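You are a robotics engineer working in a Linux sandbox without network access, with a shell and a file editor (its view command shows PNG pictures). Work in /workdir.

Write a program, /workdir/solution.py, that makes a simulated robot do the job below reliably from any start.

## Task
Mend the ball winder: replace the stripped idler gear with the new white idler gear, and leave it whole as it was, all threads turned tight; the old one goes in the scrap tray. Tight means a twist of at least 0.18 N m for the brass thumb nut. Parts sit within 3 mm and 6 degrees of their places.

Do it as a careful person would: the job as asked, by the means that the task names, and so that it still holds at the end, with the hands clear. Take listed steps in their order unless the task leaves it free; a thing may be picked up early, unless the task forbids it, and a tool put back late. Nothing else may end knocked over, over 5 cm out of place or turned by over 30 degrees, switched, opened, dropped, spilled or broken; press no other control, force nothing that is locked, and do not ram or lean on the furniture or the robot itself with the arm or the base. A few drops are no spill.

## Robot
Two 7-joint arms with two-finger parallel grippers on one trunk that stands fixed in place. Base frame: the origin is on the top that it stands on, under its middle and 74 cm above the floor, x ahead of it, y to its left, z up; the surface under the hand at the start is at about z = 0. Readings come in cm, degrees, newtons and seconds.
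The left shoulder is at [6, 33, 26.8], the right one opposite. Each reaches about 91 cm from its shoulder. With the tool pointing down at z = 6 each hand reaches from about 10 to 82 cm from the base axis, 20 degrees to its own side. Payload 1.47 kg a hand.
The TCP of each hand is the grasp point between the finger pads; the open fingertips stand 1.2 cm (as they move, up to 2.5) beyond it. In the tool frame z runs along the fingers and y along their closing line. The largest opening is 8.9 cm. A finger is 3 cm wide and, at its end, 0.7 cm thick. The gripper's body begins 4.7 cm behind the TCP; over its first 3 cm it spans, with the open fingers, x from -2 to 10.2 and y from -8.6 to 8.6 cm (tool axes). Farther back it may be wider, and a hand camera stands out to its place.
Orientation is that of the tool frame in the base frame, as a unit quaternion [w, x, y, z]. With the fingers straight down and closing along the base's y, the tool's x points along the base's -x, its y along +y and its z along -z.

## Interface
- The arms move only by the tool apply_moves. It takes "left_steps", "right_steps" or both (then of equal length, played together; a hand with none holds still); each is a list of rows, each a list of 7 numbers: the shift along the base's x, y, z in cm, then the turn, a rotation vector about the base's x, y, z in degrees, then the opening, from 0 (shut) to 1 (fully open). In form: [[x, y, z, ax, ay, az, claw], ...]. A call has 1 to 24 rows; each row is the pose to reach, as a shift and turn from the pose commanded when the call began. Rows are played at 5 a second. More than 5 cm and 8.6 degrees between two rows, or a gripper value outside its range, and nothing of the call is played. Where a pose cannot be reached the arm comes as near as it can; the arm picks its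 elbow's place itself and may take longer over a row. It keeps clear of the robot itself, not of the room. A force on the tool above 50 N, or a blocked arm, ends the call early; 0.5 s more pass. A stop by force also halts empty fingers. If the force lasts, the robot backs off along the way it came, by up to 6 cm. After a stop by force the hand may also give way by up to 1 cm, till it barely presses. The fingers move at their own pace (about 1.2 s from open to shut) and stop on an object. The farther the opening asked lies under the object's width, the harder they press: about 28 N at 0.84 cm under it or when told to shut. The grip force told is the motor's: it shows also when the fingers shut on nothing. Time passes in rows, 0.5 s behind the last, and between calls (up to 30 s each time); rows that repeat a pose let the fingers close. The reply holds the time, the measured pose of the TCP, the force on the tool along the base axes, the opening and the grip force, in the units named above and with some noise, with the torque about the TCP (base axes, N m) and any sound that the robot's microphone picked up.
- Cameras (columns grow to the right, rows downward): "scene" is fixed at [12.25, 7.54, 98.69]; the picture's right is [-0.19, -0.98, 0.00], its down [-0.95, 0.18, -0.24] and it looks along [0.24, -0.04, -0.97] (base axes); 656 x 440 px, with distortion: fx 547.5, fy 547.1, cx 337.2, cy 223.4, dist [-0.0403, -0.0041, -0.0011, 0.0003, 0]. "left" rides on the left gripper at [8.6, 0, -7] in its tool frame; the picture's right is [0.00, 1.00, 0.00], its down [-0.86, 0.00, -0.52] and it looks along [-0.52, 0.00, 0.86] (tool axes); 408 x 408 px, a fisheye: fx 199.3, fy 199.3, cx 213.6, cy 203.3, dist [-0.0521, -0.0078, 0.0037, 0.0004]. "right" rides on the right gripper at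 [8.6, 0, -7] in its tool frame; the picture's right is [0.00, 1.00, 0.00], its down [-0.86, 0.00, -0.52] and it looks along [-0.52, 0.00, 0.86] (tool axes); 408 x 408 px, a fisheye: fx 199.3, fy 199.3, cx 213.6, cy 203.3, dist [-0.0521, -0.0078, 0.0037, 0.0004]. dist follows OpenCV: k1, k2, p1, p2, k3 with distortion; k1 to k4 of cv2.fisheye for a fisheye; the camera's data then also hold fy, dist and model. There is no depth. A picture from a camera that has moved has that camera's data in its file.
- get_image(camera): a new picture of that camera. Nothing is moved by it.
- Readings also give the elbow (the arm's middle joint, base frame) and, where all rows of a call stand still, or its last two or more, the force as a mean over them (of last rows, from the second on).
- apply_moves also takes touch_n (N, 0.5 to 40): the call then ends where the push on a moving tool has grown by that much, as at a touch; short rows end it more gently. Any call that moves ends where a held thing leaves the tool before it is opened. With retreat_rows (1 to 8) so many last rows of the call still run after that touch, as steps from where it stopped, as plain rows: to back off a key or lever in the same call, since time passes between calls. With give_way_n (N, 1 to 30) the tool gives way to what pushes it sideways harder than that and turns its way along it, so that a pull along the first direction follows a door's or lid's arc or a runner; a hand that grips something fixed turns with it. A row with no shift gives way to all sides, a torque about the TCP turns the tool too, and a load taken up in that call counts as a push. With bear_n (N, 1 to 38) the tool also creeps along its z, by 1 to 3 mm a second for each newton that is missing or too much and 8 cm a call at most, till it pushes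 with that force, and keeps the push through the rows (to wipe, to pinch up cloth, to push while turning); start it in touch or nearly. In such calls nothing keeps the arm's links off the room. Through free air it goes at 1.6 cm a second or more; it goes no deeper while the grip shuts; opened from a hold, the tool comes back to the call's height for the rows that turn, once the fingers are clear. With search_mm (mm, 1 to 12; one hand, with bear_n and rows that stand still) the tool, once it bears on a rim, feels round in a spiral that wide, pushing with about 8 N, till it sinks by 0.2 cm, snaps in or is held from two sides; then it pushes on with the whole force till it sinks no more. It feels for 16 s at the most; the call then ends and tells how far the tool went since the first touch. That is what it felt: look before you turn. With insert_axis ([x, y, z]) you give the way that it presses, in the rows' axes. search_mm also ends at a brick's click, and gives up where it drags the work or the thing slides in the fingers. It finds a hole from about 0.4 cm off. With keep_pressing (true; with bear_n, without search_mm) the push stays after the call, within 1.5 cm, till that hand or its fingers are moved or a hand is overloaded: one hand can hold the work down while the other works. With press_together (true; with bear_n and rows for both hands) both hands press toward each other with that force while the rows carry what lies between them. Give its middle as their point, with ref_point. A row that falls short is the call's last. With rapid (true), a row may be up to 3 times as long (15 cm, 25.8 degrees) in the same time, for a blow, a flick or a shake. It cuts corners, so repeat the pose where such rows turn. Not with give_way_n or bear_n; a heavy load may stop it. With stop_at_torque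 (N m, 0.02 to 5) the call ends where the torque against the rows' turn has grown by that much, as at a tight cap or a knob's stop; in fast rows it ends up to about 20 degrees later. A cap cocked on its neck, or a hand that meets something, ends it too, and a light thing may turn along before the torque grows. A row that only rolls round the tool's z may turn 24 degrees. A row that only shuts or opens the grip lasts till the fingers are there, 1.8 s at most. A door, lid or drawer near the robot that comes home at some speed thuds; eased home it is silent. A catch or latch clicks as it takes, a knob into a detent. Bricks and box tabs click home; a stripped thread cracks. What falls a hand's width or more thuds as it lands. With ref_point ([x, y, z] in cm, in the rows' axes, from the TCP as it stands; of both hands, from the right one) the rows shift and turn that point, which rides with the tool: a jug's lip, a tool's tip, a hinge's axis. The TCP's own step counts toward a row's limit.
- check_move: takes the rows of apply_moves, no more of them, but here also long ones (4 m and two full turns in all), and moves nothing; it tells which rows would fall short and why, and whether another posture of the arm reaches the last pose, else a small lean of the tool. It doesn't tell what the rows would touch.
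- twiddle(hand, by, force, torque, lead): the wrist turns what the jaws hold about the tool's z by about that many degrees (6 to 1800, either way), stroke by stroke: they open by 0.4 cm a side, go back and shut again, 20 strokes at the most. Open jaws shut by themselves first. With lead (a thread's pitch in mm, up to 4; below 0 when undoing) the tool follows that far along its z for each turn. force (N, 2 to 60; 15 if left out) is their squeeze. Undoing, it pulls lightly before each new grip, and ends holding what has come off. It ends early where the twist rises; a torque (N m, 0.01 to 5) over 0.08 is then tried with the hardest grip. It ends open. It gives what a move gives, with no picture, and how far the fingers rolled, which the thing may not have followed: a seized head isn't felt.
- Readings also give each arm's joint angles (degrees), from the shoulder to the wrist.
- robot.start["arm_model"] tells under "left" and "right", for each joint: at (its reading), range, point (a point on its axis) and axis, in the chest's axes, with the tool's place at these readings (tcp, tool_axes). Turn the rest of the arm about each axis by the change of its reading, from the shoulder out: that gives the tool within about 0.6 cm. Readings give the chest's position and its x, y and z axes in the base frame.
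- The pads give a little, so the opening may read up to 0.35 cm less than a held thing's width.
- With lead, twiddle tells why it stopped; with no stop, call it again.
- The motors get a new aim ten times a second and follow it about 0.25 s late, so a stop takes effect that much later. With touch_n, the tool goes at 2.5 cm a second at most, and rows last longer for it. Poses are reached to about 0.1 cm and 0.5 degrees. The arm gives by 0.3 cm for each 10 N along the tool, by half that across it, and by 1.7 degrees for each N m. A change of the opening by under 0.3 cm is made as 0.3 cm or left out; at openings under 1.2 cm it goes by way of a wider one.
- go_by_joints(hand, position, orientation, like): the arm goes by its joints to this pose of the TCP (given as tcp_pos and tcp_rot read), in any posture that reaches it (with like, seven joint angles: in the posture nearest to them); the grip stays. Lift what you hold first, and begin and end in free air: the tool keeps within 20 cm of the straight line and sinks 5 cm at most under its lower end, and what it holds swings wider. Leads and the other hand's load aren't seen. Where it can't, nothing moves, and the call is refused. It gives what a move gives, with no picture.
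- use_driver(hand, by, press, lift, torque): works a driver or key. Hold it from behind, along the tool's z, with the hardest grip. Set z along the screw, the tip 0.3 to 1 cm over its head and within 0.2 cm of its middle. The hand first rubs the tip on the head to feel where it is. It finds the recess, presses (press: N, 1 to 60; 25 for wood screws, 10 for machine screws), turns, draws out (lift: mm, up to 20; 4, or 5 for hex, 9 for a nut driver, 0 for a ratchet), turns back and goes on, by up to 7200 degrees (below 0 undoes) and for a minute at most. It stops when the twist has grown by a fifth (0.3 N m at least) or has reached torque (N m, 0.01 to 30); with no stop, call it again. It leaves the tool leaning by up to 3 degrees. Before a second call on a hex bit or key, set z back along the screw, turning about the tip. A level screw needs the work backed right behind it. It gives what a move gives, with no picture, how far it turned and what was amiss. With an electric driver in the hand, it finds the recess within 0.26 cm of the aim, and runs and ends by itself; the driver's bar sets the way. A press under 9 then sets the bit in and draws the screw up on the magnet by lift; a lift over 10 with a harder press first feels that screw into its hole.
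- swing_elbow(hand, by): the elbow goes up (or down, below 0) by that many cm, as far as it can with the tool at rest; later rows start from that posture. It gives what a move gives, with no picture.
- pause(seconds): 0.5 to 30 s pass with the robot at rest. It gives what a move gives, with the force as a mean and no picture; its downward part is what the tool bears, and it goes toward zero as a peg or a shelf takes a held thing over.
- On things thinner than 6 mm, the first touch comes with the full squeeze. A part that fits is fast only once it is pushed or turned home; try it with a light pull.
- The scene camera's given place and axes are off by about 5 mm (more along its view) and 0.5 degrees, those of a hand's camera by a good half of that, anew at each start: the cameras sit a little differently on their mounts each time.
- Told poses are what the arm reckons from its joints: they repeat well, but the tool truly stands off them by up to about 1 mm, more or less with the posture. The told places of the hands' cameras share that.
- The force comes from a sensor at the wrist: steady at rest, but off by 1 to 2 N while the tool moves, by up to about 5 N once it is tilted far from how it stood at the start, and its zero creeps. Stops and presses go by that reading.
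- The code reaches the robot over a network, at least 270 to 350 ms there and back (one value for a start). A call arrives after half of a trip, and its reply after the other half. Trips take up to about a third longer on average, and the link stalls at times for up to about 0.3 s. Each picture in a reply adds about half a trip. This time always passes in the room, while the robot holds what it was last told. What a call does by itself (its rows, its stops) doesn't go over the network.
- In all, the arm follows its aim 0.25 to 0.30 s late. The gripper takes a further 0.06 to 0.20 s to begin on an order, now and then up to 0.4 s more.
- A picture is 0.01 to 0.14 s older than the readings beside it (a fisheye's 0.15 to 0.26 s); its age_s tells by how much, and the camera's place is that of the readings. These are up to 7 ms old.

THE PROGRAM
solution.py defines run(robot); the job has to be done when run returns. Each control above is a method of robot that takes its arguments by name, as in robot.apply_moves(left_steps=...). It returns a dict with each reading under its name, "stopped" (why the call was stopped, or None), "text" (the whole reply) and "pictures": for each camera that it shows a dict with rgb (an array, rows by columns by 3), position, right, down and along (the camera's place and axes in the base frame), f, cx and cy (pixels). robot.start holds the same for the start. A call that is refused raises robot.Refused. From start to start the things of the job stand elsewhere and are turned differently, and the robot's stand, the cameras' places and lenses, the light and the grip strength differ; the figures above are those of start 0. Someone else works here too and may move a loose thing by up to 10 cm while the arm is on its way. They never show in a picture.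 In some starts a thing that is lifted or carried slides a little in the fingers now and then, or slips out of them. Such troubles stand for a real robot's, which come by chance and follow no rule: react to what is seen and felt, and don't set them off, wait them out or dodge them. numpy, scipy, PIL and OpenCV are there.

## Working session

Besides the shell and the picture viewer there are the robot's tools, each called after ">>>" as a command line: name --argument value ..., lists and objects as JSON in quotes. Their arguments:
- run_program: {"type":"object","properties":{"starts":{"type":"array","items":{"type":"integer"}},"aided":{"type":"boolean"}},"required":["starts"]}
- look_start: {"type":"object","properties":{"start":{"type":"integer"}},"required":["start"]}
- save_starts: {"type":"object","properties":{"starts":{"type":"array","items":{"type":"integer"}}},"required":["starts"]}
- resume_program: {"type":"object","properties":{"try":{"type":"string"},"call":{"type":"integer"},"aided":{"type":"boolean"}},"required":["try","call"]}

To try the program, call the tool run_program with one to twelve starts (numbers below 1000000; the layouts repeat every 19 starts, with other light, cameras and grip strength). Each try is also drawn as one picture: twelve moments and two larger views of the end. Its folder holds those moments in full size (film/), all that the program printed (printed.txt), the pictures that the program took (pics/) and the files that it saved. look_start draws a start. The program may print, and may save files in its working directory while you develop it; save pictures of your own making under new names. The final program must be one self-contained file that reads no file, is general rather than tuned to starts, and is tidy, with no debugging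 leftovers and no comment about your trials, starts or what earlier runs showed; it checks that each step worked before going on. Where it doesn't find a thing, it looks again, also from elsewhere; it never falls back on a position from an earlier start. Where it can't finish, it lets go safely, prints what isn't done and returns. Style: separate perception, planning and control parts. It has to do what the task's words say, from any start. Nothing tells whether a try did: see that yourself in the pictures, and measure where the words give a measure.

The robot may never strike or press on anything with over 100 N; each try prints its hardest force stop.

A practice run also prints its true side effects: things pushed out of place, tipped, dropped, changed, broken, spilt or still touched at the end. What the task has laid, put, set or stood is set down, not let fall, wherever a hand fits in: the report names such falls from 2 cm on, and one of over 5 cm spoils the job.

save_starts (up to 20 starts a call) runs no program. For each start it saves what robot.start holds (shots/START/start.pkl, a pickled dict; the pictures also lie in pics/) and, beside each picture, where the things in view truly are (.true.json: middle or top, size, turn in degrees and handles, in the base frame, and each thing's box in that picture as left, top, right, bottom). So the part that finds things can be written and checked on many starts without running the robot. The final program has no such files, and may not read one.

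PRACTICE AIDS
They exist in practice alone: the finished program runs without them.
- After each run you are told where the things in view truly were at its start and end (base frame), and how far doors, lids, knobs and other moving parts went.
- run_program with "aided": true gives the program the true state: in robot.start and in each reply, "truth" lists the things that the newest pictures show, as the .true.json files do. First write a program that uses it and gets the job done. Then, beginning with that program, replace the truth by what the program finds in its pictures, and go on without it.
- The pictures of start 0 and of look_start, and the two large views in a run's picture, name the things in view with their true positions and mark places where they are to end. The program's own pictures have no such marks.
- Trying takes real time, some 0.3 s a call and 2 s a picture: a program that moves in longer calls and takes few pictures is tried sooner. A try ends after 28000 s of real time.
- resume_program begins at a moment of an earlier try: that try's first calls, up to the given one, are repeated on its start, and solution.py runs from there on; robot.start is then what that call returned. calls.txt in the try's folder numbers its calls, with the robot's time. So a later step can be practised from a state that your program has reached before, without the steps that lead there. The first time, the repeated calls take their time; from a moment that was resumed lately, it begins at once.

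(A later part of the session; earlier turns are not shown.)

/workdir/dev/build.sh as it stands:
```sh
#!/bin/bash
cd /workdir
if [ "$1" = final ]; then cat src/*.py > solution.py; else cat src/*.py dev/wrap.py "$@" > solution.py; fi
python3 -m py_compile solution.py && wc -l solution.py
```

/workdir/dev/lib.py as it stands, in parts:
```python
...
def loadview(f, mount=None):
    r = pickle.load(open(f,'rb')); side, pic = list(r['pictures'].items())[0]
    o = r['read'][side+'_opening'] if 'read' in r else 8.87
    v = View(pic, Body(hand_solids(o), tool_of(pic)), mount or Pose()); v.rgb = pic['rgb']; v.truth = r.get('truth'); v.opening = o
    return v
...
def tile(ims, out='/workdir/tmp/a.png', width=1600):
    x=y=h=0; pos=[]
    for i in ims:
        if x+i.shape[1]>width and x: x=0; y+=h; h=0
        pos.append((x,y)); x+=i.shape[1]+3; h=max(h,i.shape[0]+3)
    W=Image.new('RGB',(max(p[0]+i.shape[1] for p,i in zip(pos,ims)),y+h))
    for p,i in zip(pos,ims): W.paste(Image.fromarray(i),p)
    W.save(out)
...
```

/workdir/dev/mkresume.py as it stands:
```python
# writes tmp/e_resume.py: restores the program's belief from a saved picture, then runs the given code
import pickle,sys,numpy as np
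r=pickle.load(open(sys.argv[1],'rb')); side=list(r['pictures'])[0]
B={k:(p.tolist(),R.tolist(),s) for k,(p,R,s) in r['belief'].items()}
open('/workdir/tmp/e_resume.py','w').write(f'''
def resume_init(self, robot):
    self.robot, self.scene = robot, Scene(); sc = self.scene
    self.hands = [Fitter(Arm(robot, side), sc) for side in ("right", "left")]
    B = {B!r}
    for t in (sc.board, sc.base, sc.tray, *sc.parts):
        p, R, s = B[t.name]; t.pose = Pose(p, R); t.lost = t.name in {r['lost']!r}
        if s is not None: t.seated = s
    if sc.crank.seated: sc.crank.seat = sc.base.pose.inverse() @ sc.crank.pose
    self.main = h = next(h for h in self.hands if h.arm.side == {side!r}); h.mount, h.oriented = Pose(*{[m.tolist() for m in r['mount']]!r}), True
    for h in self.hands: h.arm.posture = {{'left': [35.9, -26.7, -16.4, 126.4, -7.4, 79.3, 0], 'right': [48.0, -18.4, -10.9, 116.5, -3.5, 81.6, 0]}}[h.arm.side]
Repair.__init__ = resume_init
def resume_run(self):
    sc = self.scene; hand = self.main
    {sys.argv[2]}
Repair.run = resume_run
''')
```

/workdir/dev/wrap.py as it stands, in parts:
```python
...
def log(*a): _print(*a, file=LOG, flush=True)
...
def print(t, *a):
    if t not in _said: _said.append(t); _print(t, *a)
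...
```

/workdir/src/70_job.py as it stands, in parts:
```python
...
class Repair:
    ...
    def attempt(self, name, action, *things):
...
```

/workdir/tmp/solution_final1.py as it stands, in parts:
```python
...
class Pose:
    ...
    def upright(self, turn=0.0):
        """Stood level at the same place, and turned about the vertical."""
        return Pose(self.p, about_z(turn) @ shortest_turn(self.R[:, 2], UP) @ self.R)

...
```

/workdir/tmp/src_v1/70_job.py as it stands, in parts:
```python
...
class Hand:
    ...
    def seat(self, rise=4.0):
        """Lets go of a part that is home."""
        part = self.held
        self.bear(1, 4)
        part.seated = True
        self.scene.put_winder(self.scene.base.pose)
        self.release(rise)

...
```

```bash
cd /workdir; cat > tmp/code.txt <<'E'
sc.crank.seat = sc.crank.seat.upright(-90.15); sc.cover.lost = True
    steps = self.steps(); steps = steps[[s[0] for s in steps].index("taking off the cover"):]
    print(all(self.attempt(*s) for s in steps[:4]))
E
python3 dev/mkresume.py tmp/b88.pkl "$(cat tmp/code.txt)"; dev/build.sh tmp/e_resume.py
```

```text
2377 solution.py
```

>>> resume_program --try "040_start88" --call 215

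```text
start 88: the program ran to its end; ended at 708 s after 152 calls; force stops 0; side effects: none; picture: runs/044_start88/film.png
truly, at the start (base frame, cm): drive gear middle [35.5, -23.8, 4.2], turned -90.0 degrees; cone pinion middle [35.5, -32.2, 4.2], turned -90.0 degrees; white idler gear middle [33.1, -45.5, 2.0], turned 71.0 degrees; gear cover middle [35.5, -28.0, 4.6], turned -90.0 degrees; brass thumb nut middle [35.5, -17.8, 6.2], turned -90.0 degrees; brass thumb nut middle [35.5, -38.2, 6.2], turned -90.0 degrees; winder crank middle [34.1, -23.8, 8.1], turned -90.0 degrees; winding cone middle [35.5, -32.2, 10.1], turned -90.0 degrees; stripped idler gear middle [35.5, -29.0, 3.7], turned -90.0 degrees; scrap tray top [44.5, -58.0, 1.3], turned -90.0 degrees; scrap tray middle [44.5, -58.0, 1.9], turned -90.0 degrees; ball winder base middle [35.5, -28.0, 4.0], turned -90.0 degrees; brown project board middle [38.5, -28.0, 0.5], turned -90.0 degrees; winder leaflet middle [68.1, -28.9, 13.3], turned -89.0 degrees
truly, at the end (base frame, cm): drive gear middle [35.4, -23.7, 4.2], turned -90.0 degrees; cone pinion middle [35.4, -32.1, 4.2], turned -90.0 degrees; white idler gear middle [35.4, -29.0, 3.7], turned 71.0 degrees; gear cover middle [35.3, -27.9, 4.6], turned -90.0 degrees; brass thumb nut middle [31.5, -7.8, 1.7], turned 51.0 degrees; brass thumb nut middle [40.4, -43.9, 1.7], turned 78.0 degrees; winder crank middle [40.2, -11.0, 3.3], turned -90.0 degrees; winding cone middle [25.6, -14.0, 5.3], turned -90.0 degrees; stripped idler gear middle [44.3, -58.3, 2.4], turned -90.0 degrees; scrap tray top [44.5, -58.0, 1.3], turned -90.0 degrees; ball winder base middle [35.4, -27.9, 4.0], turned -90.0 degrees; brown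 project board middle [38.5, -28.0, 0.5], turned -90.0 degrees; winder leaflet middle [68.1, -28.9, 13.3], turned -89.0 degrees; scrap tray middle [44.5, -58.0, 1.9], turned -90.0 degrees; yellow jumper middle [36.2, 33.6, 2.8], its own corners (two of the hem, then the upper outer ends) [[45.9, 32.3, 1.0], [27.7, 24.6, 0.8], [31.6, 32.0, 0.8], [35.7, 39.0, 0.9]], the middle of its top edge [37.7, 26.8, 0.6], 20% lying open; canvas basket middle [36.0, 33.4, 3.5], turned -90.0 degrees
While taking off the cover: the cover had to be drawn into the open
While fitting the cover: the cover slipped out of the fingers
True
time 707.2 calls 152
```

```bash
cd /workdir; grep -E "^(==|!!|  )" runs/044_start88/log.txt | grep -v settle | cut -c1-150 | head -40
```

```text
== taking off the cover
  > find_fallen right ['cover', '']
   patches cover -> [array([ 44.1, -28.7,   4.2]), array([ 43.5, -37.1,   4.2]), array([ 44.1, -19.1,   3. ]), array([ 36.3, -24.5,   6.6]), array([ 3
   locate cover -> True [ 43.32 -28.64   0.9 ]  e=0.82/1100 cpu=7.4
  > reach_aslant right ['cover']
  > drag right ['cover']
!! SETBACK the cover had to be drawn into the open
== taking off the cover
  > find_fallen right ['cover', '']
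   patches cover -> [array([ 46.32, -28.64,   4.2 ]), array([ 46.32, -37.64,   3.6 ]), array([ 45.72, -19.64,   3.6 ]), array([ 36.72, -25.04,   5.4 ]
   locate cover -> True [ 46.16 -28.62   0.9 ]  e=0.81/1108 cpu=7.5
   confirm cover -> True [ 46.23 -28.58   0.9 ]  e=0.99/370 cpu=0.2
   confirm cover -> True [ 46.22 -28.6    0.9 ]  e=0.81/370 cpu=0.1
   confirm cover -> True [ 46.11 -28.6    0.9 ]  e=0.86/340 cpu=0.1
  > park right ['']
   pose_in_hand cover -> moved [-0.01  0.   -0.01] [-0.29  0.   -0.08] [ 47.39 -28.89   3.94]  e=0.89/342 cpu=0.1
   confirm cover -> True [ 47.34 -28.81   0.9 ]  e=0.84/370 cpu=0.2
== scrapping the stripped gear
   follow_winder winder -> True [ 35.31 -27.89   0.9 ]  e=0.78/700 cpu=0.2
   follow_winder winder -> True [ 35.33 -27.89   0.9 ]  e=0.66/626 cpu=0.2
   pose_in_hand stripped gear -> moved [-0.03  0.01 -0.  ] [0. 0. 0.] [ 44.48 -57.97   4.32]  e=0.85/106 cpu=0.0
   confirm scrap tray -> True [ 44.36 -58.2    0.9 ]  e=0.83/112 cpu=0.1
   confirm scrap tray -> True [ 44.36 -58.23   0.9 ]  e=0.81/118 cpu=0.1
   confirm stripped gear -> True [ 44.22 -58.22   1.3 ]  e=0.89/133 cpu=0.0
== fitting the white gear
   confirm white gear -> True [ 32.95 -45.42   0.9 ]  e=0.78/137 cpu=0.0
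   confirm white gear -> True [ 33.02 -45.39   0.9 ]  e=0.76/128 cpu=0.0
   confirm white gear -> True [ 33.01 -45.43   0.9 ]  e=0.83/102 cpu=0.0
   pose_in_hand white gear -> moved [-0.    0.01 -0.05] [0. 0. 0.] [ 35.35 -28.85   8.2 ]  e=0.78/103 cpu=0.0
   follow_winder winder -> True [ 35.3 -27.9   0.9]  e=0.76/482 cpu=0.2
   pose_in_hand white gear -> moved [0.01 0.   0.11] [0. 0. 0.] [ 35.28 -28.84   5.21]  e=0.81/102 cpu=0.0
   follow_winder winder -> True [ 35.31 -27.9    0.9 ]  e=0.72/482 cpu=0.2
   follow_winder winder -> True [ 35.3  -27.93   0.9 ]  e=0.71/558 cpu=0.2
   sits_home white gear -> True [ 35.3  -28.93   2.6 ]  e=0.79/127 cpu=0.0 dz=0.05
== fitting the cover
   confirm cover -> True [ 47.37 -28.79   0.9 ]  e=0.99/370 cpu=0.2
   confirm cover -> True [ 47.37 -28.77   0.9 ]  e=0.72/370 cpu=0.2
   confirm cover -> True [ 47.31 -28.78   0.9 ]  e=0.78/354 cpu=0.1
!! SETBACK the cover slipped out of the fingers
== fitting the cover
```

```bash
cd /workdir; dev/build.sh; cat > dev/sum.sh <<'E'
#!/bin/bash
cd /workdir; for d in runs/$1_start*; do echo "--- $d: $(grep -c 'heard.*snap' $d/log.txt) snaps, $(grep -c 'rose to the torque' $d/log.txt) tight; $(grep -E '^(!!|  >)' $d/log.txt | grep -v -E 'park' | sed 's/SETBACK //; s/  > //' | tr '\n' ';' | cut -c1-500)"; done
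E
chmod +x dev/sum.sh
```

```text
2359 solution.py
```

>>> run_program --starts '[100,101,102,103,104,105,106,107,108,109,110,111]'

```text
start 100: the program ran to its end; ended at 1113 s after 539 calls; force stops 0; side effects: none; picture: runs/045_start100/film.png
truly, at the start (base frame, cm): drive gear middle [35.5, 16.2, 4.2], turned -90.0 degrees; cone pinion middle [35.5, 7.8, 4.2], turned -90.0 degrees; white idler gear middle [45.3, 9.0, 2.0], turned -95.0 degrees; gear cover middle [35.5, 12.0, 4.6], turned -90.0 degrees; brass thumb nut middle [35.5, 22.2, 6.2], turned -90.0 degrees; brass thumb nut middle [35.5, 1.8, 6.2], turned -90.0 degrees; winder crank middle [34.1, 16.2, 8.1], turned -90.0 degrees; winding cone middle [35.5, 7.8, 10.1], turned -90.0 degrees; stripped idler gear middle [35.5, 11.0, 3.7], turned -90.0 degrees; scrap tray top [44.5, -18.0, 1.3], turned -90.0 degrees; ball winder base middle [35.5, 12.0, 4.0], turned -90.0 degrees; scrap tray middle [44.5, -18.0, 1.9], turned -90.0 degrees; brown project board middle [38.5, 12.0, 0.5], turned -90.0 degrees; winder leaflet middle [68.0, 7.1, 13.3], turned -90.0 degrees
truly, at the end (base frame, cm): drive gear middle [35.4, 16.3, 4.2], turned -90.0 degrees; cone pinion middle [35.5, 7.9, 4.2], turned -90.0 degrees; white idler gear middle [35.4, 11.2, 3.7], turned -94.0 degrees; gear cover middle [35.4, 12.2, 4.6], turned -90.0 degrees; brass thumb nut middle [35.4, 22.3, 6.2], turned 81.0 degrees; brass thumb nut middle [35.5, 1.9, 6.2], turned 62.0 degrees; winder crank middle [34.0, 16.3, 8.1], turned -88.0 degrees; winding cone middle [35.5, 7.9, 10.1], turned -90.0 degrees; stripped idler gear middle [44.5, -17.7, 2.4], turned -90.0 degrees; scrap tray top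 [44.5, -18.0, 1.3], turned -90.0 degrees; yellow jumper middle [36.2, 73.6, 2.8], its own corners (two of the hem, then the upper outer ends) [[45.8, 72.3, 1.0], [27.7, 64.6, 0.8], [31.6, 72.0, 0.8], [35.7, 79.1, 0.9]], the middle of its top edge [37.6, 66.8, 0.6], 20% lying open; canvas basket middle [36.0, 73.4, 3.5], turned -90.0 degrees
While taking off the cover: the cover slipped out of the fingers
While fitting the cover: there is no room for the fingers at the cover
The winder is mended.
time 1112.8 calls 539

start 101: the program ran to its end; ended at 885 s after 463 calls; force stops 0; side effects: none; picture: runs/045_start101/film.png
truly, at the start (base frame, cm): drive gear middle [35.5, 16.2, 4.2], turned -90.0 degrees; cone pinion middle [35.5, 7.8, 4.2], turned -90.0 degrees; white idler gear middle [39.5, -8.0, 2.0], turned 179.0 degrees; gear cover middle [35.5, 12.0, 4.6], turned -90.0 degrees; brass thumb nut middle [35.5, 22.2, 6.2], turned -90.0 degrees; brass thumb nut middle [35.5, 1.8, 6.2], turned -90.0 degrees; winder crank middle [34.1, 16.2, 8.1], turned -90.0 degrees; winding cone middle [35.5, 7.8, 10.1], turned -90.0 degrees; stripped idler gear middle [35.5, 11.0, 3.7], turned -90.0 degrees; scrap tray top [44.5, -18.0, 1.3], turned -90.0 degrees; scrap tray middle [44.5, -18.0, 1.9], turned -90.0 degrees; ball winder base middle [35.5, 12.0, 4.0], turned -90.0 degrees; winder leaflet middle [67.9, 8.6, 13.3], turned -90.0 degrees; brown project board middle [38.5, 12.0, 0.5], turned -90.0 degrees
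truly, at the end (base frame, cm): drive gear middle [35.4, 16.2, 4.2], turned -90.0 degrees; cone pinion middle [35.4, 7.8, 4.2], turned -90.0 degrees; white idler gear middle [35.4, 11.0, 3.7], turned 179.0 degrees; gear cover middle [35.4, 12.0, 4.6], turned -90.0 degrees; brass thumb nut middle [35.4, 22.2, 6.2], turned 90.0 degrees; brass thumb nut middle [35.5, 1.8, 6.2], turned 80.0 degrees; winder crank middle [34.0, 16.2, 8.1], turned -89.0 degrees; winding cone middle [35.4, 7.8, 10.1], turned -90.0 degrees; stripped idler gear middle [44.5, -18.0, 2.4], turned -91.0 degrees; scrap tray top [44.5, -18.0, 1.3], turned -90.0 degrees; yellow jumper middle [36.2, 73.6, 2.8], its own corners (two of the hem, then the upper outer ends) [[45.8, 72.3, 1.0], [27.7, 64.6, 0.8], [31.6, 72.0, 0.8], [35.7, 79.1, 0.9]], the middle of its top edge [37.6, 66.8, 0.6], 20% lying open; canvas basket middle [36.0, 73.4, 3.5], turned -90.0 degrees
The winder is mended.
time 885.2 calls 463

start 102: the program ran to its end; ended at 895 s after 464 calls; force stops 0; side effects: none; picture: runs/045_start102/film.png
truly, at the start (base frame, cm): drive gear middle [35.5, 16.2, 4.2], turned -90.0 degrees; cone pinion middle [35.5, 7.8, 4.2], turned -90.0 degrees; white idler gear middle [44.2, 8.1, 2.0], turned 53.0 degrees; gear cover middle [35.5, 12.0, 4.6], turned -90.0 degrees; brass thumb nut middle [35.5, 22.2, 6.2], turned -90.0 degrees; brass thumb nut middle [35.5, 1.8, 6.2], turned -90.0 degrees; winder crank middle [34.1, 16.2, 8.1], turned -90.0 degrees; winding cone middle [35.5, 7.8, 10.1], turned -90.0 degrees; stripped idler gear middle [35.5, 11.0, 3.7], turned -90.0 degrees; scrap tray top [44.5, -18.0, 1.3], turned -90.0 degrees; winder leaflet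 middle [67.5, 12.0, 13.3], turned -90.0 degrees; scrap tray middle [44.5, -18.0, 1.9], turned -90.0 degrees; ball winder base middle [35.5, 12.0, 4.0], turned -90.0 degrees; brown project board middle [38.5, 12.0, 0.5], turned -90.0 degrees
truly, at the end (base frame, cm): cone pinion middle [35.4, 7.9, 4.2], turned -90.0 degrees; white idler gear middle [35.4, 11.1, 3.7], turned 115.0 degrees; gear cover middle [35.4, 12.2, 4.6], turned -90.0 degrees; brass thumb nut middle [35.4, 1.9, 6.2], turned 69.0 degrees; winder crank middle [34.1, 16.3, 8.1], turned -91.0 degrees; winding cone middle [35.4, 7.9, 10.1], turned -90.0 degrees; stripped idler gear middle [44.5, -17.7, 2.4], turned -90.0 degrees; scrap tray top [44.5, -18.0, 1.3], turned -90.0 degrees; yellow jumper middle [36.2, 73.6, 2.8], its own corners (two of the hem, then the upper outer ends) [[45.8, 72.3, 1.0], [27.7, 64.6, 0.8], [31.6, 72.0, 0.8], [35.7, 79.1, 0.9]], the middle of its top edge [37.6, 66.8, 0.6], 20% lying open; canvas basket middle [36.0, 73.4, 3.5], turned -90.0 degrees
The winder is mended.
time 895.1 calls 464

start 103: the program ran to its end; ended at 927 s after 463 calls; force stops 0; side effects: none; picture: runs/045_start103/film.png
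truly, at the start (base frame, cm): drive gear middle [35.5, 16.2, 4.2], turned -90.0 degrees; white idler gear middle [37.7, -8.0, 2.0], turned 141.0 degrees; gear cover middle [35.5, 12.0, 4.6], turned -90.0 degrees; brass thumb nut middle [35.5, 22.2, 6.2], turned -90.0 degrees; brass thumb nut middle [35.5, 1.8, 6.2], turned -90.0 degrees; winder crank middle [34.1, 16.2, 8.1], turned -90.0 degrees; winding cone middle [35.5, 7.8, 10.1], turned -90.0 degrees; stripped idler gear middle [35.5, 11.0, 3.7], turned -90.0 degrees; scrap tray top [44.5, -18.0, 1.3], turned -90.0 degrees; ball winder base middle [35.5, 12.0, 4.0], turned -90.0 degrees; brown project board middle [38.5, 12.0, 0.5], turned -90.0 degrees; scrap tray middle [44.5, -18.0, 1.9], turned -90.0 degrees; winder leaflet middle [67.5, 12.0, 13.3], turned -90.0 degrees
truly, at the end (base frame, cm): drive gear middle [35.5, 16.2, 4.2], turned -90.0 degrees; cone pinion middle [35.5, 7.8, 4.2], turned -90.0 degrees; white idler gear middle [35.5, 11.1, 3.7], turned 141.0 degrees; gear cover middle [35.5, 12.1, 4.6], turned -89.0 degrees; brass thumb nut middle [35.5, 22.2, 6.2], turned 118.0 degrees; brass thumb nut middle [35.5, 1.8, 6.2], turned 85.0 degrees; winder crank middle [34.1, 16.2, 8.1], turned -90.0 degrees; winding cone middle [35.5, 7.8, 10.1], turned -91.0 degrees; stripped idler gear middle [44.5, -17.7, 2.4], turned -90.0 degrees; scrap tray top [44.5, -18.0, 1.3], turned -90.0 degrees; yellow jumper middle [36.2, 73.6, 2.8], its own corners (two of the hem, then the upper outer ends) [[45.8, 72.3, 1.0], [27.7, 64.6, 0.8], [31.6, 72.0, 0.8], [35.7, 79.1, 0.9]], the middle of its top edge [37.6, 66.8, 0.6], 20% lying open; canvas basket middle [36.0, 73.4, 3.5], turned -90.0 degrees
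The winder is mended.
time 926.7 calls 463

start 104: the program ran to its end; ended at 921 s after 459 calls; force stops 0; side effects: none; picture: runs/045_start104/film.png
truly, at the start (base frame, cm): drive gear middle [30.5, -28.8, 4.2], turned -90.0 degrees; cone pinion middle [30.5, -37.2, 4.2], turned -90.0 degrees; white idler gear middle [34.7, -49.5, 2.0], turned -71.0 degrees; gear cover middle [30.5, -33.0, 4.6], turned -90.0 degrees; brass thumb nut middle [30.5, -22.8, 6.2], turned -90.0 degrees; brass thumb nut middle [30.5, -43.2, 6.2], turned -90.0 degrees; winder crank middle [29.1, -28.8, 8.1], turned -90.0 degrees; winding cone middle [30.5, -37.2, 10.1], turned -90.0 degrees; stripped idler gear middle [30.5, -34.0, 3.7], turned -90.0 degrees; scrap tray top [32.4, -61.2, 1.3], turned -18.0 degrees; scrap tray middle [32.4, -61.2, 1.9], turned -18.0 degrees; ball winder base middle [30.5, -33.0, 4.0], turned -90.0 degrees; brown project board middle [33.5, -33.0, 0.5], turned -90.0 degrees; winder leaflet middle [62.5, -33.0, 13.3], turned -90.0 degrees
truly, at the end (base frame, cm): drive gear middle [30.5, -28.9, 4.2], turned -90.0 degrees; cone pinion middle [30.5, -37.3, 4.2], turned -90.0 degrees; white idler gear middle [30.4, -34.1, 3.7], turned -73.0 degrees; gear cover middle [30.4, -33.0, 4.6], turned -90.0 degrees; brass thumb nut middle [30.5, -22.9, 6.2], turned 104.0 degrees; brass thumb nut middle [30.4, -43.3, 6.2], turned 69.0 degrees; winder crank middle [29.1, -28.9, 8.1], turned -88.0 degrees; winding cone middle [30.4, -37.3, 10.1], turned -91.0 degrees; stripped idler gear middle [32.4, -61.2, 2.4], turned -120.0 degrees; scrap tray top [32.4, -61.2, 1.3], turned -18.0 degrees; scrap tray middle [32.4, -61.2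, 1.9], turned -18.0 degrees; ball winder base middle [30.5, -33.1, 4.0], turned -90.0 degrees; brown project board middle [33.6, -33.0, 0.5], turned -90.0 degrees; yellow jumper middle [31.2, 28.6, 2.8], its own corners (two of the hem, then the upper outer ends) [[40.9, 27.3, 1.0], [22.7, 19.6, 0.8], [26.6, 27.0, 0.8], [30.7, 34.1, 0.9]], the middle of its top edge [32.7, 21.8, 0.6], 20% lying open; canvas basket middle [31.0, 28.4, 3.5], turned -90.0 degrees
The winder is mended.
time 920.5 calls 459

start 105: the program ran to its end; ended at 971 s after 486 calls; force stops 0; side effects: none; picture: runs/045_start105/film.png
truly, at the start (base frame, cm): drive gear middle [30.5, -28.8, 4.2], turned -90.0 degrees; cone pinion middle [30.5, -37.2, 4.2], turned -90.0 degrees; white idler gear middle [38.3, -50.7, 2.0], turned 88.0 degrees; gear cover middle [30.5, -33.0, 4.6], turned -90.0 degrees; brass thumb nut middle [30.5, -22.8, 6.2], turned -90.0 degrees; brass thumb nut middle [30.5, -43.2, 6.2], turned -90.0 degrees; winder crank middle [29.1, -28.8, 8.1], turned -90.0 degrees; winding cone middle [30.5, -37.2, 10.1], turned -90.0 degrees; stripped idler gear middle [30.5, -34.0, 3.7], turned -90.0 degrees; scrap tray top [39.5, -63.0, 1.3], turned -90.0 degrees; scrap tray middle [39.5, -63.0, 1.9], turned -90.0 degrees; ball winder base middle [30.5, -33.0, 4.0], turned -90.0 degrees; brown project board middle [33.5, -33.0, 0.5], turned -90.0 degrees; winder leaflet middle [62.6, -32.3, 13.3], turned -90.0 degrees
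truly, at the end (base frame, cm): drive gear middle [30.5, -28.7, 4.2], turned -90.0 degrees; cone pinion middle [30.4, -37.1, 4.2], turned -90.0 degrees; white idler gear middle [30.4, -33.9, 3.7], turned 87.0 degrees; gear cover middle [30.4, -32.8, 4.6], turned -90.0 degrees; brass thumb nut middle [30.5, -22.7, 6.2], turned 87.0 degrees; brass thumb nut middle [30.4, -43.1, 6.2], turned 63.0 degrees; winder crank middle [29.1, -28.7, 8.1], turned -90.0 degrees; winding cone middle [30.4, -37.1, 10.1], turned -87.0 degrees; stripped idler gear middle [39.5, -63.2, 2.4], turned -89.0 degrees; scrap tray top [39.5, -63.0, 1.3], turned -90.0 degrees; scrap tray middle [39.5, -63.0, 1.9], turned -90.0 degrees; ball winder base middle [30.4, -32.9, 4.0], turned -90.0 degrees; brown project board middle [33.5, -32.9, 0.5], turned -90.0 degrees; yellow jumper middle [31.2, 28.6, 2.8], its own corners (two of the hem, then the upper outer ends) [[40.9, 27.3, 1.0], [22.7, 19.6, 0.8], [26.6, 27.0, 0.8], [30.7, 34.0, 0.9]], the middle of its top edge [32.7, 21.8, 0.6], 20% lying open; canvas basket middle [31.0, 28.4, 3.5], turned -90.0 degrees
While taking off the nut by the cone: the nut by the cone slipped out of the fingers
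The winder is mended.
time 970.6 calls 486

start 106: the program ran to its end; ended at 1140 s after 557 calls; force stops 0; side effects: none; picture: runs/045_start106/film.png
truly, at the start (base frame, cm): drive gear middle [35.5, 16.2, 4.2], turned -90.0 degrees; cone pinion middle [35.5, 7.8, 4.2], turned -90.0 degrees; white idler gear middle [41.3, -6.3, 2.0], turned -77.0 degrees; gear cover middle [35.5, 12.0, 4.6], turned -90.0 degrees; brass thumb nut middle [35.5, 22.2, 6.2], turned -90.0 degrees; brass thumb nut middle [35.5, 1.8, 6.2], turned -90.0 degrees; winder crank middle [34.1, 16.2, 8.1], turned -90.0 degrees; winding cone middle [35.5, 7.8, 10.1], turned -90.0 degrees; stripped idler gear middle [35.5, 11.0, 3.7], turned -90.0 degrees; scrap tray top [44.5, -18.0, 1.3], turned -90.0 degrees; scrap tray middle [44.5, -18.0, 1.9], turned -90.0 degrees; ball winder base middle [35.5, 12.0, 4.0], turned -90.0 degrees; brown project board middle [38.5, 12.0, 0.5], turned -90.0 degrees; winder leaflet middle [67.5, 12.0, 13.3], turned -90.0 degrees
truly, at the end (base frame, cm): drive gear middle [35.4, 16.2, 4.2], turned -90.0 degrees; cone pinion middle [35.4, 7.8, 4.2], turned -90.0 degrees; white idler gear middle [35.4, 11.1, 3.7], turned -76.0 degrees; gear cover middle [35.3, 12.1, 4.6], turned -90.0 degrees; brass thumb nut middle [35.3, 22.2, 6.2], turned 87.0 degrees; brass thumb nut middle [35.4, 1.8, 6.2], turned 156.0 degrees; winder crank middle [34.0, 16.2, 8.1], turned -90.0 degrees; winding cone middle [35.4, 7.8, 10.1], turned -90.0 degrees; stripped idler gear middle [44.4, -17.8, 2.4], turned -90.0 degrees; scrap tray top [44.5, -18.0, 1.3], turned -90.0 degrees; yellow jumper middle [36.2, 73.6, 2.8], its own corners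 (two of the hem, then the upper outer ends) [[45.9, 72.3, 1.0], [27.7, 64.6, 0.8], [31.6, 72.0, 0.8], [35.7, 79.0, 0.9]], the middle of its top edge [37.7, 66.8, 0.6], 20% lying open; canvas basket middle [36.0, 73.4, 3.5], turned -90.0 degrees
While fitting the nut by the cone: the nut by the cone slipped out of the fingers
The winder is mended.
time 1139.8 calls 557

start 107: the program ran to its end; ended at 1044 s after 522 calls; force stops 0; side effects: none; picture: runs/045_start107/film.png
truly, at the start (base frame, cm): drive gear middle [35.5, -23.8, 4.2], turned -90.0 degrees; cone pinion middle [35.5, -32.2, 4.2], turned -90.0 degrees; white idler gear middle [33.1, -45.5, 2.0], turned 71.0 degrees; gear cover middle [35.5, -28.0, 4.6], turned -90.0 degrees; brass thumb nut middle [35.5, -17.8, 6.2], turned -90.0 degrees; brass thumb nut middle [35.5, -38.2, 6.2], turned -90.0 degrees; winder crank middle [34.1, -23.8, 8.1], turned -90.0 degrees; winding cone middle [35.5, -32.2, 10.1], turned -90.0 degrees; stripped idler gear middle [35.5, -29.0, 3.7], turned -90.0 degrees; scrap tray top [44.5, -58.0, 1.3], turned -90.0 degrees; scrap tray middle [44.5, -58.0, 1.9], turned -90.0 degrees; ball winder base middle [35.5, -28.0, 4.0], turned -90.0 degrees; brown project board middle [38.5, -28.0, 0.5], turned -90.0 degrees; winder leaflet middle [68.1, -28.9, 13.3], turned -89.0 degrees; canvas basket middle [36.0, 33.4, 3.5], turned -90.0 degrees; yellow jumper middle [36.2, 33.6, 2.8], its own corners (two of the hem, then the upper outer ends) [[45.9, 32.3, 1.0], [27.7, 24.6, 0.8], [31.6, 32.0, 0.8], [35.7, 39.0, 0.9]], the middle of its top edge [37.7, 26.8, 0.6], 20% lying open
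truly, at the end (base frame, cm): drive gear middle [35.4, -23.7, 4.2], turned -90.0 degrees; cone pinion middle [35.4, -32.1, 4.2], turned -90.0 degrees; white idler gear middle [35.4, -29.0, 3.7], turned 71.0 degrees; gear cover middle [35.4, -27.9, 4.6], turned -91.0 degrees; brass thumb nut middle [35.5, -17.7, 6.2], turned 91.0 degrees; brass thumb nut middle [35.4, -38.1, 6.2], turned 73.0 degrees; winder crank middle [34.0, -23.8, 8.1], turned -86.0 degrees; winding cone middle [35.4, -32.1, 10.1], turned -91.0 degrees; stripped idler gear middle [44.5, -58.3, 2.4], turned -90.0 degrees; scrap tray top [44.5, -58.0, 1.3], turned -90.0 degrees; scrap tray middle [44.5, -58.0, 1.9], turned -90.0 degrees; yellow jumper middle [36.2, 33.6, 2.8], its own corners (two of the hem, then the upper outer ends) [[45.9, 32.3, 1.0], [27.7, 24.6, 0.8], [31.6, 32.0, 0.8], [35.7, 39.0, 0.9]], the middle of its top edge [37.7, 26.8, 0.6], 20% lying open; canvas basket middle [36.0, 33.4, 3.5], turned -90.0 degrees; ball winder base middle [35.4, -27.9, 4.0], turned -90.0 degrees; brown project board middle [38.5, -28.0, 0.5], turned -90.0 degrees
While taking off the cover: the cover slipped out of the fingers
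The winder is mended.
time 1043.9 calls 522

start 108: the program ran to its end; ended at 936 s after 459 calls; force stops 0; side effects: none; picture: runs/045_start108/film.png
truly, at the start (base frame, cm): drive gear middle [35.5, -18.8, 4.2], turned -90.0 degrees; cone pinion middle [35.5, -27.2, 4.2], turned -90.0 degrees; white idler gear middle [44.0, -32.2, 2.0], turned 31.0 degrees; gear cover middle [35.5, -23.0, 4.6], turned -90.0 degrees; brass thumb nut middle [35.5, -12.8, 6.2], turned -90.0 degrees; brass thumb nut middle [35.5, -33.2, 6.2], turned -90.0 degrees; winder crank middle [34.1, -18.8, 8.1], turned -90.0 degrees; winding cone middle [35.5, -27.2, 10.1], turned -90.0 degrees; stripped idler gear middle [35.5, -24.0, 3.7], turned -90.0 degrees; scrap tray top [44.5, -53.0, 1.3], turned -90.0 degrees; winder leaflet middle [68.1, -18.6, 13.3], turned -90.0 degrees; ball winder base middle [35.5, -23.0, 4.0], turned -90.0 degrees; brown project board middle [38.5, -23.0, 0.5], turned -90.0 degrees; scrap tray middle [44.5, -53.0, 1.9], turned -90.0 degrees
truly, at the end (base frame, cm): drive gear middle [35.6, -18.9, 4.2], turned -90.0 degrees; cone pinion middle [35.6, -27.2, 4.2], turned -90.0 degrees; white idler gear middle [35.5, -24.1, 3.7], turned 105.0 degrees; gear cover middle [35.6, -23.1, 4.6], turned -90.0 degrees; brass thumb nut middle [35.6, -12.8, 6.2], turned 92.0 degrees; brass thumb nut middle [35.5, -33.2, 6.2], turned 90.0 degrees; winder crank middle [34.2, -18.8, 8.1], turned -90.0 degrees; winding cone middle [35.6, -27.2, 10.1], turned -91.0 degrees; stripped idler gear middle [44.5, -53.2, 2.4], turned -90.0 degrees; scrap tray top [44.5, -53.0, 1.3], turned -90.0 degrees; yellow jumper middle [36.2,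 38.6, 2.8], its own corners (two of the hem, then the upper outer ends) [[45.9, 37.3, 1.0], [27.7, 29.6, 0.8], [31.6, 37.0, 0.8], [35.7, 44.0, 0.9]], the middle of its top edge [37.7, 31.8, 0.6], 20% lying open; scrap tray middle [44.5, -53.0, 1.9], turned -90.0 degrees; canvas basket middle [36.0, 38.4, 3.5], turned -90.0 degrees; ball winder base middle [35.6, -23.0, 4.0], turned -90.0 degrees
The winder is mended.
time 935.5 calls 459

start 109: the program ran to its end; ended at 942 s after 460 calls; force stops 0; side effects: none; picture: runs/045_start109/film.png
truly, at the start (base frame, cm): drive gear middle [35.5, -23.8, 4.2], turned -90.0 degrees; cone pinion middle [35.5, -32.2, 4.2], turned -90.0 degrees; white idler gear middle [44.3, -25.9, 2.0], turned 136.0 degrees; gear cover middle [35.5, -28.0, 4.6], turned -90.0 degrees; brass thumb nut middle [35.5, -17.8, 6.2], turned -90.0 degrees; brass thumb nut middle [35.5, -38.2, 6.2], turned -90.0 degrees; winder crank middle [34.1, -23.8, 8.1], turned -90.0 degrees; winding cone middle [35.5, -32.2, 10.1], turned -90.0 degrees; stripped idler gear middle [35.5, -29.0, 3.7], turned -90.0 degrees; scrap tray top [44.5, -58.0, 1.3], turned -90.0 degrees; ball winder base middle [35.5, -28.0, 4.0], turned -90.0 degrees; scrap tray middle [44.5, -58.0, 1.9], turned -90.0 degrees; brown project board middle [38.5, -28.0, 0.5], turned -90.0 degrees; winder leaflet middle [67.8, -21.1, 13.3], turned -91.0 degrees
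truly, at the end (base frame, cm): drive gear middle [35.3, -23.7, 4.2], turned -90.0 degrees; cone pinion middle [35.3, -32.1, 4.2], turned -90.0 degrees; white idler gear middle [35.2, -28.9, 3.7], turned 135.0 degrees; gear cover middle [35.2, -27.9, 4.6], turned -90.0 degrees; brass thumb nut middle [35.2, -17.7, 6.2], turned 103.0 degrees; brass thumb nut middle [35.3, -38.1, 6.2], turned 89.0 degrees; winder crank middle [33.9, -23.7, 8.1], turned -90.0 degrees; winding cone middle [35.3, -32.1, 10.1], turned -90.0 degrees; stripped idler gear middle [44.5, -58.2, 2.4], turned -90.0 degrees; scrap tray top [44.5, -58.0, 1.3], turned -90.0 degrees; scrap tray middle [44.5, -58.0, 1.9], turned -90.0 degrees; yellow jumper middle [36.2, 33.6, 2.8], its own corners (two of the hem, then the upper outer ends) [[45.9, 32.3, 1.0], [27.7, 24.6, 0.8], [31.6, 32.0, 0.8], [35.7, 39.0, 0.9]], the middle of its top edge [37.7, 26.8, 0.6], 20% lying open; canvas basket middle [36.0, 33.4, 3.5], turned -90.0 degrees; ball winder base middle [35.3, -27.9, 4.0], turned -90.0 degrees; brown project board middle [38.5, -28.0, 0.5], turned -90.0 degrees
The winder is mended.
time 941.6 calls 460

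start 110: the program ran to its end; ended at 965 s after 470 calls; force stops 0; side effects: none; picture: runs/045_start110/film.png
truly, at the start (base frame, cm): drive gear middle [35.5, -28.8, 4.2], turned -90.0 degrees; cone pinion middle [35.5, -37.2, 4.2], turned -90.0 degrees; white idler gear middle [42.2, -50.2, 2.0], turned -11.0 degrees; gear cover middle [35.5, -33.0, 4.6], turned -90.0 degrees; brass thumb nut middle [35.5, -22.8, 6.2], turned -90.0 degrees; brass thumb nut middle [35.5, -43.2, 6.2], turned -90.0 degrees; winder crank middle [34.1, -28.8, 8.1], turned -90.0 degrees; winding cone middle [35.5, -37.2, 10.1], turned -90.0 degrees; stripped idler gear middle [35.5, -34.0, 3.7], turned -90.0 degrees; scrap tray top [37.1, -59.2, 1.3], turned 169.0 degrees; scrap tray middle [37.1, -59.2, 1.9], turned 169.0 degrees; ball winder base middle [35.5, -33.0, 4.0], turned -90.0 degrees; brown project board middle [38.5, -33.0, 0.5], turned -90.0 degrees; winder leaflet middle [67.5, -33.0, 13.3], turned -90.0 degrees; yellow jumper middle [36.2, 28.6, 2.8], its own corners (two of the hem, then the upper outer ends) [[45.9, 27.3, 1.0], [27.7, 19.6, 0.8], [31.6, 27.0, 0.8], [35.7, 34.0, 0.9]], the middle of its top edge [37.7, 21.8, 0.6], 20% lying open; canvas basket middle [36.0, 28.4, 3.5], turned -90.0 degrees
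truly, at the end (base frame, cm): drive gear middle [35.4, -28.7, 4.2], turned -90.0 degrees; cone pinion middle [35.4, -37.1, 4.2], turned -90.0 degrees; white idler gear middle [35.4, -33.9, 3.7], turned -11.0 degrees; gear cover middle [35.4, -32.9, 4.6], turned -90.0 degrees; brass thumb nut middle [35.4, -22.7, 6.2], turned 94.0 degrees; brass thumb nut middle [35.4, -43.1, 6.2], turned -44.0 degrees; winder crank middle [34.0, -28.7, 8.1], turned -91.0 degrees; winding cone middle [35.4, -37.1, 10.1], turned -89.0 degrees; stripped idler gear middle [37.1, -59.5, 2.4], turned -90.0 degrees; scrap tray top [37.1, -59.2, 1.3], turned 170.0 degrees; scrap tray middle [37.1, -59.2, 1.9], turned 170.0 degrees; ball winder base middle [35.4, -32.9, 4.0], turned -90.0 degrees; brown project board middle [38.5, -33.0, 0.5], turned -90.0 degrees; yellow jumper middle [36.2, 28.6, 2.8], its own corners (two of the hem, then the upper outer ends) [[45.9, 27.3, 1.0], [27.7, 19.6, 0.8], [31.6, 27.0, 0.8], [35.7, 34.0, 0.9]], the middle of its top edge [37.7, 21.8, 0.6], 20% lying open; canvas basket middle [36.0, 28.4, 3.5], turned -90.0 degrees
The winder is mended.
time 964.7 calls 470

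start 111: the program ran to its end; ended at 1000 s after 490 calls; force stops 0; side effects: none; picture: runs/045_start111/film.png
truly, at the start (base frame, cm): drive gear middle [35.5, 16.2, 4.2], turned -90.0 degrees; cone pinion middle [35.5, 7.8, 4.2], turned -90.0 degrees; white idler gear middle [42.2, -4.5, 2.0], turned -36.0 degrees; gear cover middle [35.5, 12.0, 4.6], turned -90.0 degrees; brass thumb nut middle [35.5, 22.2, 6.2], turned -90.0 degrees; brass thumb nut middle [35.5, 1.8, 6.2], turned -90.0 degrees; winder crank middle [34.1, 16.2, 8.1], turned -90.0 degrees; winding cone middle [35.5, 7.8, 10.1], turned -90.0 degrees; stripped idler gear middle [35.5, 11.0, 3.7], turned -90.0 degrees; scrap tray top [44.5, -18.0, 1.3], turned -90.0 degrees; scrap tray middle [44.5, -18.0, 1.9], turned -90.0 degrees; ball winder base middle [35.5, 12.0, 4.0], turned -90.0 degrees; brown project board middle [38.5, 12.0, 0.5], turned -90.0 degrees; winder leaflet middle [67.9, 13.9, 13.3], turned -90.0 degrees
truly, at the end (base frame, cm): drive gear middle [35.5, 16.2, 4.2], turned -90.0 degrees; cone pinion middle [35.6, 7.8, 4.2], turned -90.0 degrees; white idler gear middle [35.5, 11.0, 3.7], turned -36.0 degrees; gear cover middle [35.5, 12.0, 4.6], turned -90.0 degrees; brass thumb nut middle [35.6, 1.8, 6.2], turned 84.0 degrees; winder crank middle [34.2, 16.2, 8.1], turned -91.0 degrees; winding cone middle [35.6, 7.8, 10.1], turned -84.0 degrees; stripped idler gear middle [44.5, -17.9, 2.4], turned -90.0 degrees; scrap tray top [44.5, -18.0, 1.3], turned -90.0 degrees; yellow jumper middle [36.2, 73.6, 2.8], its own corners (two of the hem, then the upper outer ends) [[45.9, 72.3, 1.0], [27.7, 64.6, 0.8], [31.6, 72.0, 0.8], [35.7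, 79.0, 0.9]], the middle of its top edge [37.7, 66.8, 0.6], 20% lying open; canvas basket middle [36.0, 73.4, 3.5], turned -90.0 degrees
While taking off the cover: the cover slipped out of the fingers
The winder is mended.
time 999.4 calls 490
```

```bash
cd /workdir; dev/sum.sh 045
```

```text
--- runs/045_start100: 2 snaps, 2 tight; survey left [];!! the cover slipped out of the fingers;find_fallen left ['cover', ''];!! there is no room for the fingers at the cover;reach_aslant left ['cover'];find_fallen left ['cover', ''];
--- runs/045_start101: 2 snaps, 2 tight; survey left [];
--- runs/045_start102: 2 snaps, 2 tight; survey left [];
--- runs/045_start103: 2 snaps, 2 tight; survey left [];
--- runs/045_start104: 2 snaps, 2 tight; survey right [];
--- runs/045_start105: 2 snaps, 2 tight; survey right [];!! the nut by the cone slipped out of the fingers;find_fallen right ['nut by the cone', ''];
--- runs/045_start106: 2 snaps, 2 tight; survey left [];look_past_cover left [];!! the nut by the cone slipped out of the fingers;find_fallen left ['nut by the cone', ''];reach_aslant left ['nut by the cone'];!! the nut by the cone slipped out of the fingers;find_fallen left ['nut by the cone', ''];reach_aslant left ['nut by the cone'];find_fallen left ['nut by the cone', ''];
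--- runs/045_start107: 2 snaps, 2 tight; survey right [];!! the cover slipped out of the fingers;find_fallen right ['cover', ''];reach_aslant right ['cover'];find_fallen right ['cover', ''];
--- runs/045_start108: 2 snaps, 2 tight; survey right [];
--- runs/045_start109: 2 snaps, 2 tight; survey right [];
--- runs/045_start110: 2 snaps, 2 tight; survey right [];
--- runs/045_start111: 2 snaps, 2 tight; survey left [];!! the cover slipped out of the fingers;find_fallen left ['cover', ''];
```

```bash
cd /workdir; grep -E "^(==|!!|  )" runs/045_start106/log.txt | grep -v settle | cut -c1-150 | grep -A14 "== fitting the cover" | head -16; grep -E "^(==|!!|  )" runs/045_start100/log.txt | grep -v settle | cut -c1-150 | grep -A22 "== taking off the cover" | head -24;  grep -E "^(==|!!|  )" runs/045_start100/log.txt | grep -v settle | cut -c1-150 | grep -A9 "== fitting the cover" | head -14; python3 - <<'E'
exec(open('/workdir/dev/lib.py').read())
ims=[]
for s in (102,111):
    F=sorted(glob.glob(f'/workdir/runs/045_start{s}/p0*.pkl'))
    for f in F[-3:-1]: ims.append(loadview(f).rgb)
tile(ims,width=1700)
E
```

```text
== fitting the cover
   confirm cover -> True [46.37 11.87  0.9 ]  e=0.90/370 cpu=0.1
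   confirm cover -> True [46.4  11.89  0.9 ]  e=0.91/370 cpu=0.2
   confirm cover -> True [46.31 11.87  0.9 ]  e=0.89/355 cpu=0.1
   pose_in_hand cover -> moved [ 0.03  0.05 -0.05] [0.33 0.   0.09] [35.34 11.97  8.21]  e=0.92/339 cpu=0.1
   follow_winder winder -> False [35.34 11.98  0.9 ]  e=0.39/712 cpu=0.3
  > look_past_cover left []
   follow_winder winder -> True [35.32 11.99  0.9 ]  e=0.79/1341 cpu=0.5
   pose_in_hand cover -> moved [-0.02 -0.03  0.07] [-0.15 -0.    0.01] [35.31 11.94  6.52]  e=0.89/353 cpu=0.1
   follow_winder winder -> False [35.32 11.99  0.9 ]  e=0.40/692 cpu=0.3
   follow_winder winder -> True [35.32 11.92  0.9 ]  e=0.62/739 cpu=0.3
   sits_home cover -> True [35.32 11.92  3.8 ]  e=0.80/349 cpu=0.0 dz=0.10
== fitting the nut by the crank
   confirm nut by the crank -> True [30.41 28.    0.9 ]  e=0.91/74 cpu=0.0
   confirm nut by the crank -> True [30.38 27.99  0.9 ]  e=1.00/74 cpu=0.0
== taking off the cover
   follow_winder winder -> True [35.58 12.12  0.9 ]  e=0.82/1090 cpu=0.3
   follow_winder winder -> True [35.59 12.05  0.9 ]  e=0.73/996 cpu=0.3
  > park left ['']
!! SETBACK the cover slipped out of the fingers
== taking off the cover
  > find_fallen left ['cover', '']
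   patches cover -> [array([47.18, 26.68,  4.2 ]), array([46.58, 34.48,  4.2 ]), array([47.18, 18.28,  4.2 ]), array([37.58, 17.68,  4.8 ]), array([36
   locate cover -> True [46.93 26.34  0.9 ]  e=0.79/1100 cpu=7.4
   confirm cover -> True [46.98 26.32  0.9 ]  e=1.04/370 cpu=0.1
   confirm cover -> True [46.95 26.34  0.9 ]  e=0.89/370 cpu=0.2
   confirm cover -> True [46.94 26.28  0.9 ]  e=0.91/346 cpu=0.2
  > park left ['']
   pose_in_hand cover -> moved [ 0.03  0.03 -0.05] [0.28 0.   0.01] [46.58 26.06  3.82]  e=0.89/342 cpu=0.1
   confirm cover -> True [46.5  26.06  0.9 ]  e=0.84/370 cpu=0.2
== scrapping the stripped gear
   follow_winder winder -> True [35.58 12.09  0.9 ]  e=0.82/682 cpu=0.2
   follow_winder winder -> True [35.59 12.07  0.9 ]  e=0.75/515 cpu=0.2
   pose_in_hand stripped gear -> moved [ 0.01 -0.   -0.02] [0. 0. 0.] [ 44.56 -17.83   4.33]  e=0.75/106 cpu=0.0
   confirm scrap tray -> True [ 44.54 -17.72   0.9 ]  e=0.79/112 cpu=0.1
   confirm scrap tray -> True [ 44.51 -17.72   0.9 ]  e=0.79/116 cpu=0.1
   confirm stripped gear -> True [ 44.5  -17.71   1.3 ]  e=0.77/136 cpu=0.0
== fitting the white gear
   confirm white gear -> True [45.34  9.05  0.9 ]  e=0.81/137 cpu=0.0
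== fitting the cover
   confirm cover -> True [46.51 26.04  0.9 ]  e=1.05/370 cpu=0.2
   confirm cover -> False [46.51 26.04  0.9 ]  e=0.14/370 cpu=0.2
   search cover -> True [49.54 19.31  0.9 ]  e=0.30/370 cpu=0.9
!! SETBACK there is no room for the fingers at the cover
== fitting the cover
  > reach_aslant left ['cover']
  > park left ['']
   pose_in_hand cover -> moved [ 0.02  0.05 -0.  ] [-0.02 -0.01  0.18] [41.59 35.09  3.89]  e=0.81/271 cpu=0.1
  > find_fallen left ['cover', '']
   patches cover -> [array([41.52, 35.08,  4.2 ]), array([37.92, 42.28,  4.8 ]), array([45.72, 27.28,  3.6 ]), array([37.32, 18.28,  5.4 ])] [41.52 35
   locate cover -> True [41.52 35.13  0.9 ]  e=0.81/1086 cpu=7.2
   confirm cover -> True [41.53 35.16  0.9 ]  e=0.96/370 cpu=0.2
   confirm cover -> True [41.57 35.12  0.9 ]  e=0.87/370 cpu=0.2
```

View /workdir/tmp/a.png

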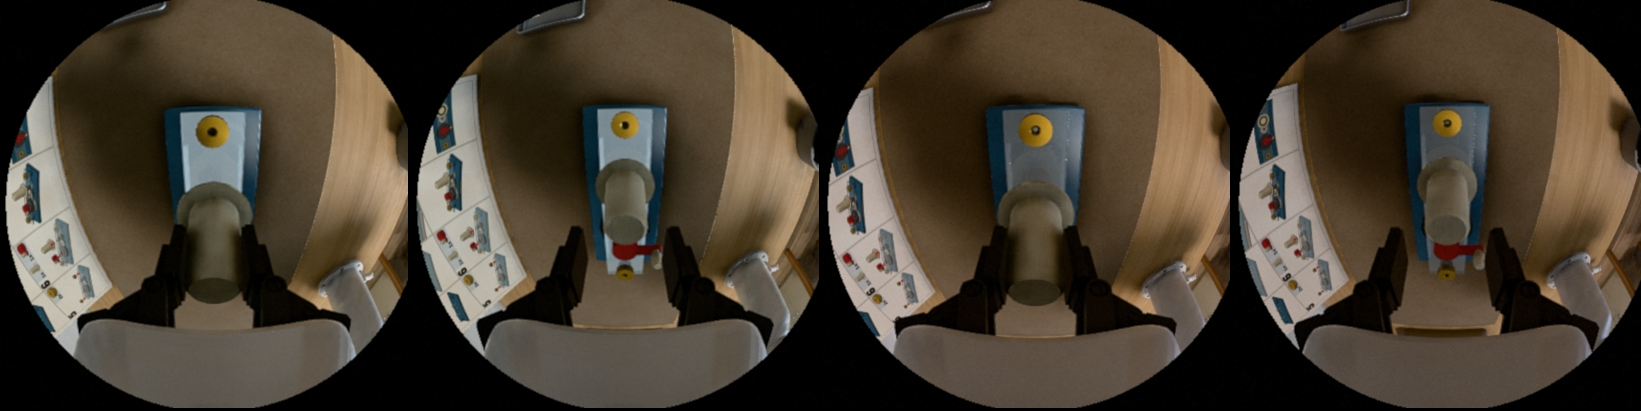

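```bash
cd /workdir; dev/build.sh final; cp solution.py tmp/final_v2.py; awk 'length>120' solution.py
```

```text
2280 solution.py
```

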